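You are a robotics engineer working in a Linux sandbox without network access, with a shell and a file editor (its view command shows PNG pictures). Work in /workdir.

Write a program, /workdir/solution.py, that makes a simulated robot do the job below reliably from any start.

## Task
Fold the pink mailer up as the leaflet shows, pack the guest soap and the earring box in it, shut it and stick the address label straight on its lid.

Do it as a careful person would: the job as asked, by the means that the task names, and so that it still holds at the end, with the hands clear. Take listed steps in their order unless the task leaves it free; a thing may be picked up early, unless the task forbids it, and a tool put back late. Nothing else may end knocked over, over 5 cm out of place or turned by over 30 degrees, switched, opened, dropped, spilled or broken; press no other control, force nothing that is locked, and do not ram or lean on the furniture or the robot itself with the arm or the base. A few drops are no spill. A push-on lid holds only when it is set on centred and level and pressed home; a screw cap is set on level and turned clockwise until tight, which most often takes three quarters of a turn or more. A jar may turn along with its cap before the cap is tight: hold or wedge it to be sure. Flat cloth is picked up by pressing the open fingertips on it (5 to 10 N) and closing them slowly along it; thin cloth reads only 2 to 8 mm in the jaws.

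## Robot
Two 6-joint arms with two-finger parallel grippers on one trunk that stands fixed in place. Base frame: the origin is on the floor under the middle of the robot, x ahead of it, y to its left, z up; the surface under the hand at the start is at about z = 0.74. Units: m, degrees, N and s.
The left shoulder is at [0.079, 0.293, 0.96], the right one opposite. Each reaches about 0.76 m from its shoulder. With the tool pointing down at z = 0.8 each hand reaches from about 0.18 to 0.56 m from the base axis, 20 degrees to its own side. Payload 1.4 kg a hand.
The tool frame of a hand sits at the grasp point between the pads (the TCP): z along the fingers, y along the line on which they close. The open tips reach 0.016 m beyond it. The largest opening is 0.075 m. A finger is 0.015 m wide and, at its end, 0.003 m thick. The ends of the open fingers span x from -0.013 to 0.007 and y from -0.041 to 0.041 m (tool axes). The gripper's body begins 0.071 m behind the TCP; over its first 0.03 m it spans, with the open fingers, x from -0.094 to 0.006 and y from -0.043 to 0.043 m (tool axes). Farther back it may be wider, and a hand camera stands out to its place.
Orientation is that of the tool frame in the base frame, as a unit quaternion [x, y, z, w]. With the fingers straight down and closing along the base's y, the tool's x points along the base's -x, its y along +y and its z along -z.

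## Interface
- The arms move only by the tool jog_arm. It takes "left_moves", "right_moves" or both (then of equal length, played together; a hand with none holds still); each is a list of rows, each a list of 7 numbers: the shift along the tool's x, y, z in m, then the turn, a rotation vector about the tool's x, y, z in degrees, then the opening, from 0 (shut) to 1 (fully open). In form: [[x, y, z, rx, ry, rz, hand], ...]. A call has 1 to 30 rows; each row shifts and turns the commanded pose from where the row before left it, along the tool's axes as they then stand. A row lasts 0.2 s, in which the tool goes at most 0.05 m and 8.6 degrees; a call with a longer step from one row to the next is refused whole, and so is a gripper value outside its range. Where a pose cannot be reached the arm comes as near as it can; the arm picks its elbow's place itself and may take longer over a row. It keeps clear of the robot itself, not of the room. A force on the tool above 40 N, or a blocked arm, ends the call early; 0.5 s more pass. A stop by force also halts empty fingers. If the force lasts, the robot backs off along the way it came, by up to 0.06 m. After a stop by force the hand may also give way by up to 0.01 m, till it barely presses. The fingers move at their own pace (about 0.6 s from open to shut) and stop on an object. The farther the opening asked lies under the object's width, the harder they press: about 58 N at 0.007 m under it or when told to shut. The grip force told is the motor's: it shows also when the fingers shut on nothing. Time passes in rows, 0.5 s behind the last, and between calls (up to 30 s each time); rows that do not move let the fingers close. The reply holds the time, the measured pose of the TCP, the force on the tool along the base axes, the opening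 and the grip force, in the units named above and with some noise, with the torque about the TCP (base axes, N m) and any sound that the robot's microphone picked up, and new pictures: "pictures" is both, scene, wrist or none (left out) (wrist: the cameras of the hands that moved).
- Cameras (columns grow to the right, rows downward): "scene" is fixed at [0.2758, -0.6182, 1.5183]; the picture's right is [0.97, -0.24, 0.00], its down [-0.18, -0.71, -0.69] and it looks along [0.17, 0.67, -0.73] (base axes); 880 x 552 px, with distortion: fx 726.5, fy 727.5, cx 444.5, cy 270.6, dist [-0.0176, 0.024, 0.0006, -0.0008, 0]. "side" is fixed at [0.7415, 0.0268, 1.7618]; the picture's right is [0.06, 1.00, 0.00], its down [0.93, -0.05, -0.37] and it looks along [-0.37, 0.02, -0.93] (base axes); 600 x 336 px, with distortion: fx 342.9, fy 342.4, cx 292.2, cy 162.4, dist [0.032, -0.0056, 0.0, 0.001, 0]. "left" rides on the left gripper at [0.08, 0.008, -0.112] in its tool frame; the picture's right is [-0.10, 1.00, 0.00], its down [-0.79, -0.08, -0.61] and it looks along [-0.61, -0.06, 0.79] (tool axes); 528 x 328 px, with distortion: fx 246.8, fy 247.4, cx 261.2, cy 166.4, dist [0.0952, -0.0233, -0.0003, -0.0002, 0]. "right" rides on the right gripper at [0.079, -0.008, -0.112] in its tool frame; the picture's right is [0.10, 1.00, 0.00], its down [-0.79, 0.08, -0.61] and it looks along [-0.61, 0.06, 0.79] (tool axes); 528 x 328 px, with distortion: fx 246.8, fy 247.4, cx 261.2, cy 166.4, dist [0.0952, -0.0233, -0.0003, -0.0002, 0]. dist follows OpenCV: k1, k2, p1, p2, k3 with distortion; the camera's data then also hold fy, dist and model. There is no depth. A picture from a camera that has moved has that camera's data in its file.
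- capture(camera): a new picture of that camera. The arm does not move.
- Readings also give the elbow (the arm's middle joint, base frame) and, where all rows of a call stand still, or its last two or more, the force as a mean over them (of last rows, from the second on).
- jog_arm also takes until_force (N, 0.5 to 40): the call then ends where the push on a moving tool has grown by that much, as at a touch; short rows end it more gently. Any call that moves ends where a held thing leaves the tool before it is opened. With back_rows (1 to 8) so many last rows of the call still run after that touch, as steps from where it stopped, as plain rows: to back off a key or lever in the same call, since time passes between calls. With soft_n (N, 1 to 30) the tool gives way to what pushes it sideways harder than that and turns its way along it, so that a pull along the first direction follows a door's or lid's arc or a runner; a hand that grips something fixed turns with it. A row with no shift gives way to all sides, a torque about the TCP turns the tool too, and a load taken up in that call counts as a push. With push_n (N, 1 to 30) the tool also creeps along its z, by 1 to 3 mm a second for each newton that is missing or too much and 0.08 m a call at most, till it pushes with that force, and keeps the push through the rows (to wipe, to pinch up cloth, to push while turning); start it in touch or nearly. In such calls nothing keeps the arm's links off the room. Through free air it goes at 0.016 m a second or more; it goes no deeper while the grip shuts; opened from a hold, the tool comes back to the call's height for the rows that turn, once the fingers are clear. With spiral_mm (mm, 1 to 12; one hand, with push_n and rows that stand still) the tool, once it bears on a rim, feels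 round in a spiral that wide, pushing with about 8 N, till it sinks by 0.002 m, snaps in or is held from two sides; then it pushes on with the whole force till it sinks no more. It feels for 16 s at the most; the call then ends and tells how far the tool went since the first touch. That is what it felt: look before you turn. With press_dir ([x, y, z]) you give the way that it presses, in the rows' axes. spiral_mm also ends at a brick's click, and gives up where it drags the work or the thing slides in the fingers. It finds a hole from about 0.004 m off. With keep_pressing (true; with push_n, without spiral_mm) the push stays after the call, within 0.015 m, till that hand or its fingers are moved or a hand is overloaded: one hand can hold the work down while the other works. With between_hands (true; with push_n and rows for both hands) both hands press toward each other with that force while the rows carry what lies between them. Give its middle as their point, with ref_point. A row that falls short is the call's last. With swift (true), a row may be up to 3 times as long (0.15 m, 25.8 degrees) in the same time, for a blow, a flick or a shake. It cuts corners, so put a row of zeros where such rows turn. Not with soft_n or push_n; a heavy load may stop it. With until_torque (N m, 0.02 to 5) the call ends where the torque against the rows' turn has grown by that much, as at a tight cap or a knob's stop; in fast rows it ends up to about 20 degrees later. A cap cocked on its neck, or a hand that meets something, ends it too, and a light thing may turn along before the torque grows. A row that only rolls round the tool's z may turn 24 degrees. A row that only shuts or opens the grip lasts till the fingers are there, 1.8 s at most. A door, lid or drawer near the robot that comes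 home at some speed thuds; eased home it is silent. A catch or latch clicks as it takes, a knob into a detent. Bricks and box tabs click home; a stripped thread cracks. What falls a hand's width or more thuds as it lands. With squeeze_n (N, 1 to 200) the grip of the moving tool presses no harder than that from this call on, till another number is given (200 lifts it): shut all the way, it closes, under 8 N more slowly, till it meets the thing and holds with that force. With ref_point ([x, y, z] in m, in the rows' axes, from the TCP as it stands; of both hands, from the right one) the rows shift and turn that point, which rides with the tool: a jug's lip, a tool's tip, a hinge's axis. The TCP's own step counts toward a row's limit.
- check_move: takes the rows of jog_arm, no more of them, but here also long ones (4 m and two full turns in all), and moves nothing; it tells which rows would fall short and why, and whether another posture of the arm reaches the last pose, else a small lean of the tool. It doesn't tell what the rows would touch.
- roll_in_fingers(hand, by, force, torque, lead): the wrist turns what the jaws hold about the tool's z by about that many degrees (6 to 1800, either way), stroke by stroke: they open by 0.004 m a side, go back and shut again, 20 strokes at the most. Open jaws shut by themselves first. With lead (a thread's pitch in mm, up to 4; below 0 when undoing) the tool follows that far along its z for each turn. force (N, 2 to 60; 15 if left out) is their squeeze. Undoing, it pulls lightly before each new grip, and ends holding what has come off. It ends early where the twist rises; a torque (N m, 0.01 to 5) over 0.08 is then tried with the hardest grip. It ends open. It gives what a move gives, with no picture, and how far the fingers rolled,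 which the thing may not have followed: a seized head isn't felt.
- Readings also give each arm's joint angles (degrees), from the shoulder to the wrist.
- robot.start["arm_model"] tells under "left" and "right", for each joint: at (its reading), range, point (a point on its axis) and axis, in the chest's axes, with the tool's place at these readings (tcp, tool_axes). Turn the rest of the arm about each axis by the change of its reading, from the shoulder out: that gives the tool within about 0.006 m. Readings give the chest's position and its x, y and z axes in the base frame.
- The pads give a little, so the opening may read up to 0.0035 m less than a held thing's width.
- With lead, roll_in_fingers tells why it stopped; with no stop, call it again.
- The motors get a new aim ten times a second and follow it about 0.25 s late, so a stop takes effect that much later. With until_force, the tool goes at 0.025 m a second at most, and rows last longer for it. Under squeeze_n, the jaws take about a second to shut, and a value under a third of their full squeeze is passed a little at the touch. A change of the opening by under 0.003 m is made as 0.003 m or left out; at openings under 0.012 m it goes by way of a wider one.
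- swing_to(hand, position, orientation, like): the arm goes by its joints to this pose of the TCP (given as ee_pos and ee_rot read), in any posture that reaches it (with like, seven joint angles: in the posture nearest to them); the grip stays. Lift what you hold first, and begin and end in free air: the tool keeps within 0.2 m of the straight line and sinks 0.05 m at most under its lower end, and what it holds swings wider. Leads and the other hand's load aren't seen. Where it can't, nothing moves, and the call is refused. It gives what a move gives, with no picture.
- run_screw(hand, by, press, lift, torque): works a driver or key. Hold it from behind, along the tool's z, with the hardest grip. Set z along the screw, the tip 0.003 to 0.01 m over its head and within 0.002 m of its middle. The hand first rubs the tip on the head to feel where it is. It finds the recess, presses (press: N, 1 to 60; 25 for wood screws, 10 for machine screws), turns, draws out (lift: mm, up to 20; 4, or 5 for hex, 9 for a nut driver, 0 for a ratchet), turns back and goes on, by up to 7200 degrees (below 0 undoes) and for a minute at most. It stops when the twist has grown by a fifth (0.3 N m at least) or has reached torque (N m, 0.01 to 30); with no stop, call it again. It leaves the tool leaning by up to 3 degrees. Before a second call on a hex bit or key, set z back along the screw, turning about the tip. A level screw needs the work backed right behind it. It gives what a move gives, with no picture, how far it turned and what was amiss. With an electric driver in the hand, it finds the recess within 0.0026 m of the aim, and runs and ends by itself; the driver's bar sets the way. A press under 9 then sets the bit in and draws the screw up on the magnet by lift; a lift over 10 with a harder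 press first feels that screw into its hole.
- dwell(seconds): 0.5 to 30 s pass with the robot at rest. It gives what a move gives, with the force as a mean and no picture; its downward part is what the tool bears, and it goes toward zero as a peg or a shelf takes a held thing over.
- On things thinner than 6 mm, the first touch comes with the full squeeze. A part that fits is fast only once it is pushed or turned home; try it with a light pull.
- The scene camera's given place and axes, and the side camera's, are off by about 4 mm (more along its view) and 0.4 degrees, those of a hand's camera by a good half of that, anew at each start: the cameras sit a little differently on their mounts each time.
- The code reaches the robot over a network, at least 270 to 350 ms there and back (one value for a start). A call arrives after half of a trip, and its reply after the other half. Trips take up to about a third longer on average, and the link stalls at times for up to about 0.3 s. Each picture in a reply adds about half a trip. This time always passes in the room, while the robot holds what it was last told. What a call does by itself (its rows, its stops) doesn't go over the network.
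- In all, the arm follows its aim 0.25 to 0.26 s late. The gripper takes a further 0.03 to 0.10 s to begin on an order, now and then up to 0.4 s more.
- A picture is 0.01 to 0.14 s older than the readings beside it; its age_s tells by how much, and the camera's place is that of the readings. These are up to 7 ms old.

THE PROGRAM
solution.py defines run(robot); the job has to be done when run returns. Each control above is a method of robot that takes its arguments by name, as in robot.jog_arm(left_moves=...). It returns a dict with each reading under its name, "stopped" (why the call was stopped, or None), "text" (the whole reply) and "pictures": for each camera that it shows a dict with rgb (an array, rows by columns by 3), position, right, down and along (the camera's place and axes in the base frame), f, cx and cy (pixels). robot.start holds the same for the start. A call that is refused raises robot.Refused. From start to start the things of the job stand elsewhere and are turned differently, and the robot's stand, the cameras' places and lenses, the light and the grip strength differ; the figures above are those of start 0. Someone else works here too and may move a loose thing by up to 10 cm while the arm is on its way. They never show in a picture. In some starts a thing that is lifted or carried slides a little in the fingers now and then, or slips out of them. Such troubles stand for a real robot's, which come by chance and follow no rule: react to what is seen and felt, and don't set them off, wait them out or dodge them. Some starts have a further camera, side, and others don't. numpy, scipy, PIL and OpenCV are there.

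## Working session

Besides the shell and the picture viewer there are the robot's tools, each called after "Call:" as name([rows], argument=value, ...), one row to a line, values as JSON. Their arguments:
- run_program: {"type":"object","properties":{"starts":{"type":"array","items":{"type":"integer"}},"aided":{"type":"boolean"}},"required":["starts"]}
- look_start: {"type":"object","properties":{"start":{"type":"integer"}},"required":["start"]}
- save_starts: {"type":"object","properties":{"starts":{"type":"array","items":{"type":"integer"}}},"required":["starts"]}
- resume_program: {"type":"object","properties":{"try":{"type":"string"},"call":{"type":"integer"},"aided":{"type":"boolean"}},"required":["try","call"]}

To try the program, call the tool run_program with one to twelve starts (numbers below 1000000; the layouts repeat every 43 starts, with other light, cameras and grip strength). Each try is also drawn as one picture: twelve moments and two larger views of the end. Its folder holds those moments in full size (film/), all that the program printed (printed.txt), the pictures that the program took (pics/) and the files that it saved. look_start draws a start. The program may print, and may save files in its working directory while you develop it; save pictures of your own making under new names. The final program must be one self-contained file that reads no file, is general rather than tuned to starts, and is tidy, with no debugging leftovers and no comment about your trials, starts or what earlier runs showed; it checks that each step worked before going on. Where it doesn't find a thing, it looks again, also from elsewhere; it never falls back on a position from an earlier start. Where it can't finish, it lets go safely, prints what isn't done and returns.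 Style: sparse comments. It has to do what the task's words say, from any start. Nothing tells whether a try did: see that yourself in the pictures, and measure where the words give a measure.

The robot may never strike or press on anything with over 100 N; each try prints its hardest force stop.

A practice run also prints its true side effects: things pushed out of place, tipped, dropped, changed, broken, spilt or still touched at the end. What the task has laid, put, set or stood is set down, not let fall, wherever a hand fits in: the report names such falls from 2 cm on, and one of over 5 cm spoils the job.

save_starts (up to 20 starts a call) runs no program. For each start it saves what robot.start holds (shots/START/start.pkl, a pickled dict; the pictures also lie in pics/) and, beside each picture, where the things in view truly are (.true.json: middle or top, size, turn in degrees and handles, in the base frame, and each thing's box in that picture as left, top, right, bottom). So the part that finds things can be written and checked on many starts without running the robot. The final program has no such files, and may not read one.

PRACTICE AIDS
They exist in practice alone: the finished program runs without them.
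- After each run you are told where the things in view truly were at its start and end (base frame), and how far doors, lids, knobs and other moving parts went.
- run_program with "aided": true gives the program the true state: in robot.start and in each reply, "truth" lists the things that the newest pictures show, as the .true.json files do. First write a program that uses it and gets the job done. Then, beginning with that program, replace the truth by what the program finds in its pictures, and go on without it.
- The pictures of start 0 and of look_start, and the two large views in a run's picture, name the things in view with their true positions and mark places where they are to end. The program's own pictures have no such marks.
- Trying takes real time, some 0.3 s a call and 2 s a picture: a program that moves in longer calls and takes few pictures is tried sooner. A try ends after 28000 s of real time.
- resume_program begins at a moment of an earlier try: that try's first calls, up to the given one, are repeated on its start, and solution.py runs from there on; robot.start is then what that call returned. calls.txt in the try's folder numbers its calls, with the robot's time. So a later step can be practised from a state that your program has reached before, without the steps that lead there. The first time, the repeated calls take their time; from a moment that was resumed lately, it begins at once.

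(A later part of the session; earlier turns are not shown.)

```bash
cd /workdir && cat dev/first.py; cat solution.py; cat /tmp/edlib.py; cat dev/show.py; ls dev /tmp/*.py /tmp/*.sh
```

```text
"aided top level for experiments"
from job import *
from harness import *
fake=lambda j:isinstance(j.robot.rb,Fake)
SETS={'fold_back_ear':lambda h:{h+' back ear':90},'crease_back':lambda h:{'back':20},'fold_front':lambda h:{'front':88,'back':8},'fold_front_ear':lambda h:{h+' front ear':90},
      'crease_side':lambda h:{h+' wall':35},'roll_side':lambda h:{h+' wall':90,h+' top':85,h+' inner':95},'raise_back':lambda h:{'back':87},'fold_tuck':lambda:{'tuck':100},'fold_wings':lambda:{'left wing':90,'right wing':90},'shut_lid':lambda h:{'lid':90},'trim_front':lambda h:{'front':90}}
class Dev(Aided):
    HOLD=property(lambda j:2*(startno()%2))
    def note(j,e):
        j.robot.say('TROUBLE',str(e)[:110],[f'{x.name}:{x.lineno}' for x in traceback.extract_tb(e.__traceback__)][1:5]); return e
    def locate(j):
        if not fake(j):
            pics=j.reply.get('pictures') or {}
            for c in (*HANDS,'scene'):
                if c not in pics: r=j.robot.capture(camera=c)
            t=truth_of(r)[0]
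            if t is not None: j.M=j.bias@flat_pose(1000*t['centre'][0],1000*t['centre'][1],t['yaw'])
            elif true_M(j) is not None: j.M=j.bias@true_M(j)
        j.angles={**{n:0 for n in PANELS},**j.robot.A}
    def truth(j,n):
        t=j.robot.O.get(n) or common.load(startno()%43)[1][n]
        return j.bias@flat_pose(1000*t['centre'][0],1000*t['centre'][1],t['yaw']+90*(n=='guest soap'))
    def spot(j,n):
        if fake(j): return
        T=j.truth(n); j.things[n]=min((T@pose(R=rot(Z*a)) for a in range(0,360,90 if n=='earring box' else 180)),key=lambda P:abs(yaw_of(inv(j.things[n])@P)))
    def spot_label(j):
        if fake(j): return
        rim=panel_rim(rectangle(45,33),3); rim[:,0,2]=0; v=j.look('right'); v.pink=v.log.min(2); v.dark=-9
        T,_,good=v.fit(inv(v.T)@j.feeder@pose((0,0,75.3)),rim,(22,12,6,3,3),[15]*3+[2]*3); P=v.T@T
        M=pose(P[:3,3]-Z*75,rot(Z*yaw_of(P))); j.robot.say('   label fit',offset(inv(j.feeder)@M),good.mean()); j.feeder=M
    def survey(j):
        if fake(j):
            j.look=lambda h:View(j.robot.start['pictures']['scene'])
        super().survey(); j.__dict__.pop('look',None)
        j.things={n:j.truth(n) for n in THINGS}; j.feeder=j.truth('address label'); j.robot.say('   leaflet',at(j.leaflet,(0,0,0))[:2],round(yaw_of(j.leaflet)))
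def faked(cls):
    "in dry runs the ops are taken to work"
    for n,f in SETS.items():
        if f is None: continue
        def wrap_(n=n,f=f,old=getattr(cls,n)):
            def g(j,*a):
                if n=='fold_front': j.robot.A['front']=0
                r=old(j,*a); j.robot.A.update(f(*a)); j.locate(); return r
            g.__name__=n; return g
        setattr(cls,n,wrap_())
    oc=cls.carry
    def carry(j,st,pin,cr,R,keys):
        if cr.length==60.5: j.robot.A['front']=keys[-1][0]
        return oc(j,st,pin,cr,R,keys)
    cls.carry=carry; cls.clicked=lambda j:True; cls.check_hold=lambda *a:0; cls.trim_back=lambda *a:0; cls.chase=lambda *a:0
    Stroke.rebase=lambda s,t=0:s; Stroke.stay=lambda s:0; Stroke.touched=lambda s,h:0; Stroke.reached=lambda s:s.p
    op=cls.put
    def put(j,n,st,h): j.width=lambda h:THINGS[n][0]; op(j,n,st,h); del j.width
    cls.put=put
    orb=cls.raise_back
    def rb(j,h): j.robot.A['back']=88; return orb(j,h)
    cls.raise_back=rb
def attempt(j,f,*a,**k):
    try: f(*a,**k); ok=True
    except Trouble as e: j.note(e); ok=False
    for _ in range(2):
        try: j.clear(); break
        except Trouble as e: j.robot.say('TROUBLE clear',e)
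    return ok
def label(j):
    take,lay,M=j.label_plan(); j.robot.say('   plan',take[:,2]*10,take[:,0]*10,M[:2,3],round(yaw_of(M)))
    attempt(j,j.until,lambda:not j.astray(M,20,7),j.bring_box,M)
    j.take_label(take); j.lay_label(lay); j.clear(); j.smooth_label()
def script(j,frm=0):
    if fake(j) and not hasattr(type(j),'isfaked'): faked(type(j)); type(j).isfaked=1
    say=lambda t:j.robot.say('##',t,j.M[:2,3],round(yaw_of(j.M)))
    if frm<=0:
        j.find_blank(); j.calibrate(); j.lock(); j.locate(); j.survey(); j.clear(); j.arrange(); say(f'arranged for {j.work[:2,3]} {yaw_of(j.work):.0f}')
    if frm<=1:
        try: j.make_creases()
        except Trouble as e:
            j.note(e)
            if j.angles['front']<75: return
            j.robot.A['front']=j.angles['front']=90; j.make_creases()
        say('creased')
    if frm<=2: attempt(j,j.build_walls); say('walls')
    if min(j.angles['left wall'],j.angles['right wall'])<80: return
    if frm<=3:
        for n in THINGS:
            inside=lambda:(abs((inv(j.M)@j.things[n])[:2,3])<(70,35)).all()
            def pack(): 
                try: j.pack(n)
                finally: j.robot.capture(camera='scene'); j.spot(n)
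            attempt(j,j.until,inside,pack,tries=2)
        say('packed')
    if frm<=4:
        attempt(j,j.until,j.bent('tuck',75),j.fold_tuck,tries=3); attempt(j,j.until,lambda:min(j.angles[n] for n in('left wing','right wing'))>80,j.fold_wings,tries=1); say('flaps')
    if frm<=5 and min(j.angles[n] for n in('tuck','left wing','right wing'))>60: attempt(j,j.until,j.bent('lid',87),j.close_lid,tries=3); say('shut')
    if j.angles['lid']>75: attempt(j,label,j); say('labelled')
import sys; sys.path.insert(0,'/workdir/dev')
from first import *
class J(Dev,Job): pass
def run(robot): runjob(robot,J,script)
import re
class F:
    def __init__(s,p): s.p='/workdir/dev/'+p; s.t=open(s.p).read()
    def rep(s,a,b,n=1):
        assert s.t.count(a)>=1,a
        assert n!=1 or s.t.count(a)==1,('many',a)
        s.t=s.t.replace(a,b)
    def body(s,name,new):
        m=re.search(r'    def '+name+r'\(.*?(?=\n    def |\n\nclass |\n\ndef |\Z)',s.t,re.S); assert m,name
        s.t=s.t[:m.start()]+new.strip('\n')+('\n' if new.strip() else '')+s.t[m.end()+(0 if new.strip() else 1):]
    def save(s): open(s.p,'w').write(s.t)
"show.py RUN [regex]: log lines with only the angles that changed"
import sys,glob,re
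for d in sorted(glob.glob(f'/workdir/runs/{sys.argv[1]}*')):
    print('==',d.split('/')[-1]); last={}; cur={}
    for l in open(d+'/log.txt'):
        l=l.rstrip(); cur.update(re.findall(r' ([A-Za-z]{1,3})=(-?\d+)',l))
        if re.match(r'\d+ \d+s',l):
            ch={k:v for k,v in sorted(cur.items()) if abs(int(v)-int(last.get(k,0)))>1}
            l=re.sub(r' [A-Za-z]{1,3}=-?\d+','',l); l=re.sub(r'(-?\d+\.\d?)(?=[ \]])',lambda m:str(round(float(m.group(1)))),l); l=re.sub(r' +\]',']',re.sub(r'\[ +','[',re.sub(' +',' ',l)))
            l=re.sub(r'[lr]\[-?2[01]\d -?\d+ 1[34]\d\] F\[[^\]]*\] w7[45] ','',l)+' '+' '.join(f'{k}={v}' for k,v in ch.items())
            if len(sys.argv)<3 or re.search(sys.argv[2],l) or 'STOP' in l or '!!' in l: print(l[:230]); last.update(ch)
        elif len(sys.argv)<3 or not l.startswith('  ') or re.search(sys.argv[2],l): print(l[:230])
/tmp/a.py
/tmp/all.sh
/tmp/an.py
/tmp/col.py
/tmp/cs.py
/tmp/cs2.py
/tmp/d63.py
/tmp/dbg.py
/tmp/ed1.py
/tmp/ed2.py
/tmp/ed3.py
/tmp/edlib.py
/tmp/f2.py
/tmp/fmap.py
/tmp/fo.py
/tmp/inb.py
/tmp/l.py
/tmp/lab.py
/tmp/latch.py
/tmp/lay.py
/tmp/lim.py
/tmp/lk.py
/tmp/m.py
/tmp/mk.py
/tmp/near.py
/tmp/p.py
/tmp/q.py
/tmp/r.py
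/tmp/r1.py
/tmp/rep.py
/tmp/rows.py
/tmp/set.py
/tmp/sol42.py
/tmp/sw.py
/tmp/t.py
/tmp/t1.py
/tmp/t2.py
/tmp/t3.py
/tmp/t4.py
/tmp/t5.py
/tmp/t6.py
/tmp/t_shut.py
/tmp/t_shut2.py
/tmp/t_shut3.py
/tmp/tab.py
/tmp/top.py

dev:
__pycache__
common.py
core.py
core_ctx11.py
core_ctx14.py
dry.py
exp.py
first.py
first_ctx14.py
fric.py
geom.py
harness.py
job.py
job_ctx10.py
job_ctx11.py
job_ctx12.py
job_ctx14.py
job_ctx15.py
job_ctx9.py
job_old.py
kfit.py
kin.py
lib.py
lo.sh
local.py
outl.py
pics.py
probe.pkl
replay.py
scan.py
sheet.py
show.py
sim.py
stiff.py
summ.py
t_fing.py
t_fing2.py
wfit.py
```

```bash
cd /workdir && cat dev/harness.py; cat dev/pics.py; cat dev/common.py; cat /tmp/inb.py
```

```text
"dev only: logging proxy, offline stand-in, clearance model"
import sys,os,time,pickle,glob,traceback; sys.path.insert(0,'/workdir/dev')
from core import *
import common
np.set_printoptions(suppress=True,precision=1,linewidth=220)
AB={'front wall':'front','back wall':'back','lid':'lid','tuck flap':'tuck'}
for h in HANDS:
    for a,b in (('front ear','front ear'),('back ear','back ear'),('lid wing','wing'),('outer wall','wall'),('wall top','top'),('inner wall','inner')): AB[f'{h} {a}']=f'{h} {b}'
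short=lambda n:(''.join(w[0] for w in n.split()).upper()+('g' if 'wing' in n else '')) if ' ' in n else n[0].upper()
def startno():
    m=re.search(r'start(\d+)',os.getcwd()); return int(m.group(1)) if m else 20
def truth_of(r):
    A={};M=None;O={}
    for t in r.get('truth') or []:
        n=t['name']
        if n=='pink mailer': M=t
        elif n.startswith('pink mailer ') and 'now' in t: A[AB.get(n[12:],n[12:])]=t['now']
        else: O[n]=t
    return M,A,O
def capsules(arm,q,gap):
    T,P,ax=arm.chain(q); C=[]; g=gap/2
    t=lambda *p:at(T,p)
    for s in (1,-1):
        C+=[('tip',t(-1,s*(g+2),12),t(-8,s*(g+4),-12),4),('finger',t(-8,s*(g+5),-15),t(-15,s*(g+10),-62),13),('finger',t(-18,s*(g+4),-15),t(-62,s*(g+8),-66),10)]
        C+=[('body',t(-16,s*24,-93),t(-72,s*24,-93),24)]
    C+=[('cam',t(80,0,-112),t(88,0,-124),20),('stalk',t(0,0,-125),t(80,0,-122),8),('motor',t(-43,0,-115),P[5],33),('j5',P[5],P[4],36),('j4',P[4],P[3],38),('fore',P[3],P[2],36),('upper',P[2],P[1],40)]
    return C
def segd(a,b,c,d):
    s=np.linspace(0,1,12)[:,None]; P=a+(b-a)*s; e=d-c; u=np.clip((P-c)@e/(e@e+1e-9),0,1); return np.linalg.norm(P-c-u[:,None]*e,axis=1).min()
def clearance(arms,q,gap):
    L,R=[capsules(arms[h],q[h],gap[h]) for h in HANDS]
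    A,B=[np.array([[c[1],c[2]] for c in C]) for C in (L,R)]; ra,rb=[np.array([c[3] for c in C]) for C in (L,R)]
    P=A[:,None,:1]+(A[:,None,1:]-A[:,None,:1])*np.linspace(0,1,12)[:,None]; c=B[None,:,:1]; e=B[None,:,1:]-c
    u=np.clip(((P-c)*e).sum(-1,keepdims=True)/((e*e).sum(-1,keepdims=True)+1e-9),0,1); D=np.linalg.norm(P-c-u*e,axis=-1).min(-1)-ra[:,None]-rb
    lk=np.array([c[0] in('j4','j5','fore','motor') for c in L]); D=D-10*(lk[:,None]&lk)
    i,k=np.unravel_index(D.argmin(),D.shape); best=(round(D[i,k]),L[i][0],R[k][0])
    for h in HANDS: best=min(best,(round(arms[h].room(q[h]))+25,h,'BASE'))
    return best
class Proxy:
    def __init__(s,robot,n0=0):
        s.rb=robot; s.start=robot.start; s.Refused=robot.Refused; s.n=n0; s.log=[]; s.f=open('log.txt','w'); s.job=None; s.t0=time.time(); s.M=None; s.A={}; s.O=truth_of(robot.start)[2]; s.seen={}; s.last=robot.start; s.states={}
        s.log.append(dict(robot.start,n=n0,tag='start',M=None))
    def say(s,*a): print(*a,file=s.f,flush=True)
    def __getattr__(s,name):
        def call(**k):
            s.snap()
            r=getattr(s.rb,name)(**k); s.n+=1; s.note(name,r,k); return r
        return call
    def snap(s):
        j=s.job
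        if j is not None:
            try: s.states[s.n]=pickle.dumps({k:v for k,v in j.__dict__.items() if k not in('robot','reply')})
            except Exception as e: pass
    def note(s,name,r,k):
        st=[f for f in traceback.extract_stack() if not f.filename.endswith('harness.py') and f.name not in('play','move','<module>','run','<lambda>','view','_run_code','_run_module_code','run_path','_run_module_as_main')]
        tag=f'{st[-1].name}:{st[-1].lineno}' if st else ''
        if 'left_ee_pos' in r: s.last=r
        M,A,O=truth_of(r); s.A.update(A); j=s.job; out=[f"{s.n} {s.last['clock']:.0f}s {tag}"]; Mj=getattr(j,'M',None)
        if j is not None and Mj is not None and name!='capture':
            keep=j.reply; j.reply=s.last
            for h in HANDS:
                if h+'_moves' in k or name!='jog_arm':
                    out.append(f"{h[0]}{at(inv(Mj)@j.tool(h),TIP)} F{np.round(Mj[:3,:3].T@np.array(s.last[h+'_contact_force'])).astype(int)} w{j.width(h):.1f}")
            j.reply=keep
        if M is not None and Mj is not None:
            d=inv(Mj)@flat_pose(1000*M['centre'][0],1000*M['centre'][1],M['yaw']); out.append(f"M({d[0,3]:.0f},{d[1,3]:.0f},{yaw_of(d):.0f}"+(f",t{M['tilt']})" if M['tilt'] else ')'))
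        s.O.update(O)
        for n,t in O.items():
            if n in('guest soap','earring box','address label','label feeder') and Mj is not None:
                d=inv(Mj)@getattr(j,'bias',np.eye(4))@pose(1000*np.array(t['centre']),rot(Z*t['yaw'])); w=f"{n.split()[-1]}({d[0,3]:.0f},{d[1,3]:.0f},{d[2,3]:.0f},{yaw_of(d):.0f},t{t['tilt']})"
                key=(tuple(np.round(t['centre'],3)),round(t['yaw']),t['tilt'])
                if s.seen.setdefault(n,key)!=key: out.append(w); s.seen[n]=key
        out.append(' '.join(f"{short(n)}={v:.0f}" for n,v in sorted(A.items())))
        if r.get('stopped'): out.append('STOP '+r['stopped'][11:75])
        for key,v in r.items():
            if 'reach' in key or 'heard' in key or 'sound' in key or 'hits' in key or 'microphone' in key: out.append(f'!! {key[:22]}: {str(v)[:150]}')
        s.say(*out); s.log.append(dict({**s.last,'pictures':{}},**r,n=s.n,tag=tag,M=Mj,wall=time.time()-s.t0,kw=k,A=dict(s.A)))
    def close(s):
        s.snap(); s.say('wall',round(time.time()-s.t0)); pickle.dump(s.log,open('log.pkl','wb')); pickle.dump(s.states,open('states.pkl','wb'))
def runjob(robot,cls,script,resume=None):
    p=Proxy(robot,resume[1] if resume else 0)
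    if resume:
        j=cls.__new__(cls); j.__dict__.update(pickle.loads(pickle.load(open(f'/workdir/runs/{resume[0]}/states.pkl','rb'))[resume[1]])); j.robot=p; j.reply=robot.start
        if 'left_ee_pos' not in j.reply: j.reply=p.last=[e for e in pickle.load(open(f'/workdir/runs/{resume[0]}/log.pkl','rb')) if e['n']==resume[1]][0]
    else: j=cls(p)
    p.job=j
    if isinstance(robot,Fake): robot.proxy=p
    if isinstance(robot,Fake): cls.sight=lambda *a,**k:None
    try: script(j)
    except Exception:
        p.say(traceback.format_exc()[-900:])
        if isinstance(robot,Fake): traceback.print_exc()
    p.close()
class Fake:
    "arms follow the rows exactly; reports reach and arm-arm clearance"
    class Refused(Exception): pass
    worst=(999,); warn=24
    def __init__(s,start,resume=None):
        st,T=common.load(start%43); s.start=dict(st); s.pics=st['pictures']; rig=Rig(s); s.arms=rig.arms; s.T=dict(rig.aim); s.n=0
        if resume:
            s.start=dict([e for e in pickle.load(open(f'/workdir/runs/{resume[0]}/log.pkl','rb')) if e['n']==resume[1]][0]); s.n=resume[1]
            S=pickle.loads(pickle.load(open(f'/workdir/runs/{resume[0]}/states.pkl','rb'))[resume[1]]); s.T=dict(S['aim']); s.arms=S['arms']
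        s.r={k:v for k,v in s.start.items() if k.startswith(HANDS) and 'reach' not in k}; s.r.update(clock=0,pictures={},stopped=None); s.trace=[]
    def jog_arm(s,**k):
        r=dict(s.r); s.n+=1; n=max(len(k.get(h+'_moves',[])) for h in HANDS); q={h:np.array(r[h+'_joint angles'])[Arm.JOINTS] for h in HANDS}; worst=(999,); assert 0<n<=30
        for i in range(n):
            for h in HANDS:
                if h+'_moves' not in k: continue
                row=np.array(k[h+'_moves'][i]); assert np.linalg.norm(row[:3])<=0.05 and (np.linalg.norm(row[3:6])<=8.6),row
                s.T[h]=s.T[h]@nudge(row[:6]*[1000,1000,1000,1,1,1]); r[h+'_width']=row[6]*0.075
                try: q[h]=s.arms[h].joints_for(s.T[h],q[h],-0.3) if not s.arms[h].error.any() else s.arms[h].solve(s.T[h],q[h])
                except Unreachable: print('SHORT',s.n,i,h,q[h])
            gap={h:r[h+'_width']*1000 for h in HANDS}; worst=min(worst,clearance(s.arms,q,gap)+(i,)); s.trace.append((s.n,dict(q),gap))
        s.worst=min(s.worst,worst)
        if worst[0]<s.warn: print("call",getattr(getattr(s,"proxy",None),"n",s.n-1)+1,'clearance',worst)
        for h in HANDS: r[h+'_joint angles']=np.insert(q[h],2,0); r[h+'_ee_pos']=s.T[h][:3,3]/1000; r[h+'_ee_rot']=Rotation.from_matrix(s.T[h][:3,:3]).as_quat()
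        r['clock']+=0.2*n+0.9; s.r=r; return r
    def capture(s,camera): return {'pictures':{camera:s.pics.get(camera,s.pics['scene'])}}
    def dwell(s,seconds): return s.r
    def swing_to(s,**k): return s.r
def true_M(j):
    M,_,_=truth_of(j.reply)
    return None if M is None else flat_pose(1000*M['centre'][0],1000*M['centre'][1],M['yaw'])
class Aided:
    "locate() from the truth, shifted as the calibration saw it"
    def lock(j):
        T=true_M(j); j.bias=np.eye(4) if T is None else j.M@inv(T)
    def locate(j,*a,**k):
        if true_M(j) is not None: j.M=j.bias@true_M(j)
        j.angles={**{n:0 for n in PANELS},**j.robot.A}
    def lifted(j,name):
        A=j.robot.A; return sum(A.get(n,0) for n in ([name] if 'inner' not in name else [name[:-5]+x for x in('inner','top','wall')]))>12
"pics.py RUN n:cam n:cam ... [s=scale] [w=cols]"
import sys,pickle,numpy as np,cv2
L={e['n']:e for e in pickle.load(open(f'/workdir/runs/{sys.argv[1]}/log.pkl','rb'))}; o=dict(a.split('=') for a in sys.argv[2:] if '=' in a); sc=float(o.get('s',1)); ims=[]
for a in sys.argv[2:]:
    if '=' in a: continue
    n,c=a.split(':'); c={'l':'left','r':'right','s':'scene','d':'side'}[c]; p=L[int(n)]['pictures'].get(c)
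    im=np.zeros((328,528,3),np.uint8) if p is None else np.ascontiguousarray(p['rgb']); im=cv2.resize(im,(int(528*sc),int(328*sc)),interpolation=cv2.INTER_CUBIC if sc>1 else cv2.INTER_AREA); cv2.putText(im,a,(4,14),0,.5,(255,255,0),1); ims.append(im)
W=int(o.get('w',3)); ims+=[ims[0]*0]*(-len(ims)%W); cv2.imwrite('/workdir/out/a.png',np.vstack([np.hstack(ims[i:i+W]) for i in range(0,len(ims),W)])[...,::-1])
import json,glob,pickle,os,math
import numpy as np, cv2
def load(i):
    s=pickle.load(open(f'/workdir/shots/{i}/start.pkl','rb'))
    T={}
    for f in glob.glob(f'/workdir/shots/{i}/pics/*.true.json'):
        for t in json.load(open(f))['things']: T[t['name']]=t
    return s,T
def project(c,P):
    P=np.asarray(P,float)
    d=P-np.asarray(c['position'])
    z=d@np.asarray(c['along']); x=d@np.asarray(c['right'])/z; y=d@np.asarray(c['down'])/z
    k1,k2,p1,p2,k3=c['dist']
    r2=x*x+y*y; g=1+k1*r2+k2*r2*r2+k3*r2**3
    xd=x*g+2*p1*x*y+p2*(r2+2*x*x); yd=y*g+p1*(r2+2*y*y)+2*p2*x*y
    bad=(z<0.02)|(r2>2.2)
    u=np.where(bad,-1e4,c['f']*xd+c['cx']); v=np.where(bad,-1e4,c['fy']*yd+c['cy'])
    return np.stack([u,v],-1)
def rectify(c,o,ex,ey,w,h,res):
    u,v=np.meshgrid(np.arange(w),np.arange(h))
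    P=np.asarray(o)+res*((u-w/2)[...,None]*np.asarray(ex)+(v-h/2)[...,None]*np.asarray(ey))
    m=project(c,P).astype(np.float32)
    return cv2.remap(np.ascontiguousarray(c['rgb']),m[...,0],m[...,1],cv2.INTER_CUBIC)
def save(n,im): cv2.imwrite(n,im[...,::-1])
import sys,pickle; sys.path.insert(0,'/workdir/dev')
from harness import *
L=pickle.load(open(f'/workdir/runs/{sys.argv[1]}/log.pkl','rb')); last=None
for e in L:
    if int(sys.argv[2])<=e['n']<=int(sys.argv[3]):
        M,A,O=truth_of(e)
        if M is None: continue
        T=flat_pose(1000*M['centre'][0],1000*M['centre'][1],M['yaw']); o=[]
        for n in('guest soap','earring box'):
            if n in O: p=at(inv(T),1000*np.array(O[n]['centre'])); o.append(f"{n[-4:]}({p[0]:.0f},{p[1]:.0f},{p[2]:.0f},{wrap(O[n]['yaw']-M['yaw'],90):.0f},t{O[n]['tilt']})")
        s=' '.join(o)+' '+' '.join(f"{short(n)}={e['A'].get(n,0):.0f}" for n in('lid','tuck','left wing','right wing','front','back'))+' '+str(e.get('heard',''))
        if s!=last: print(e['n'],e['tag'],s)
        last=s
```

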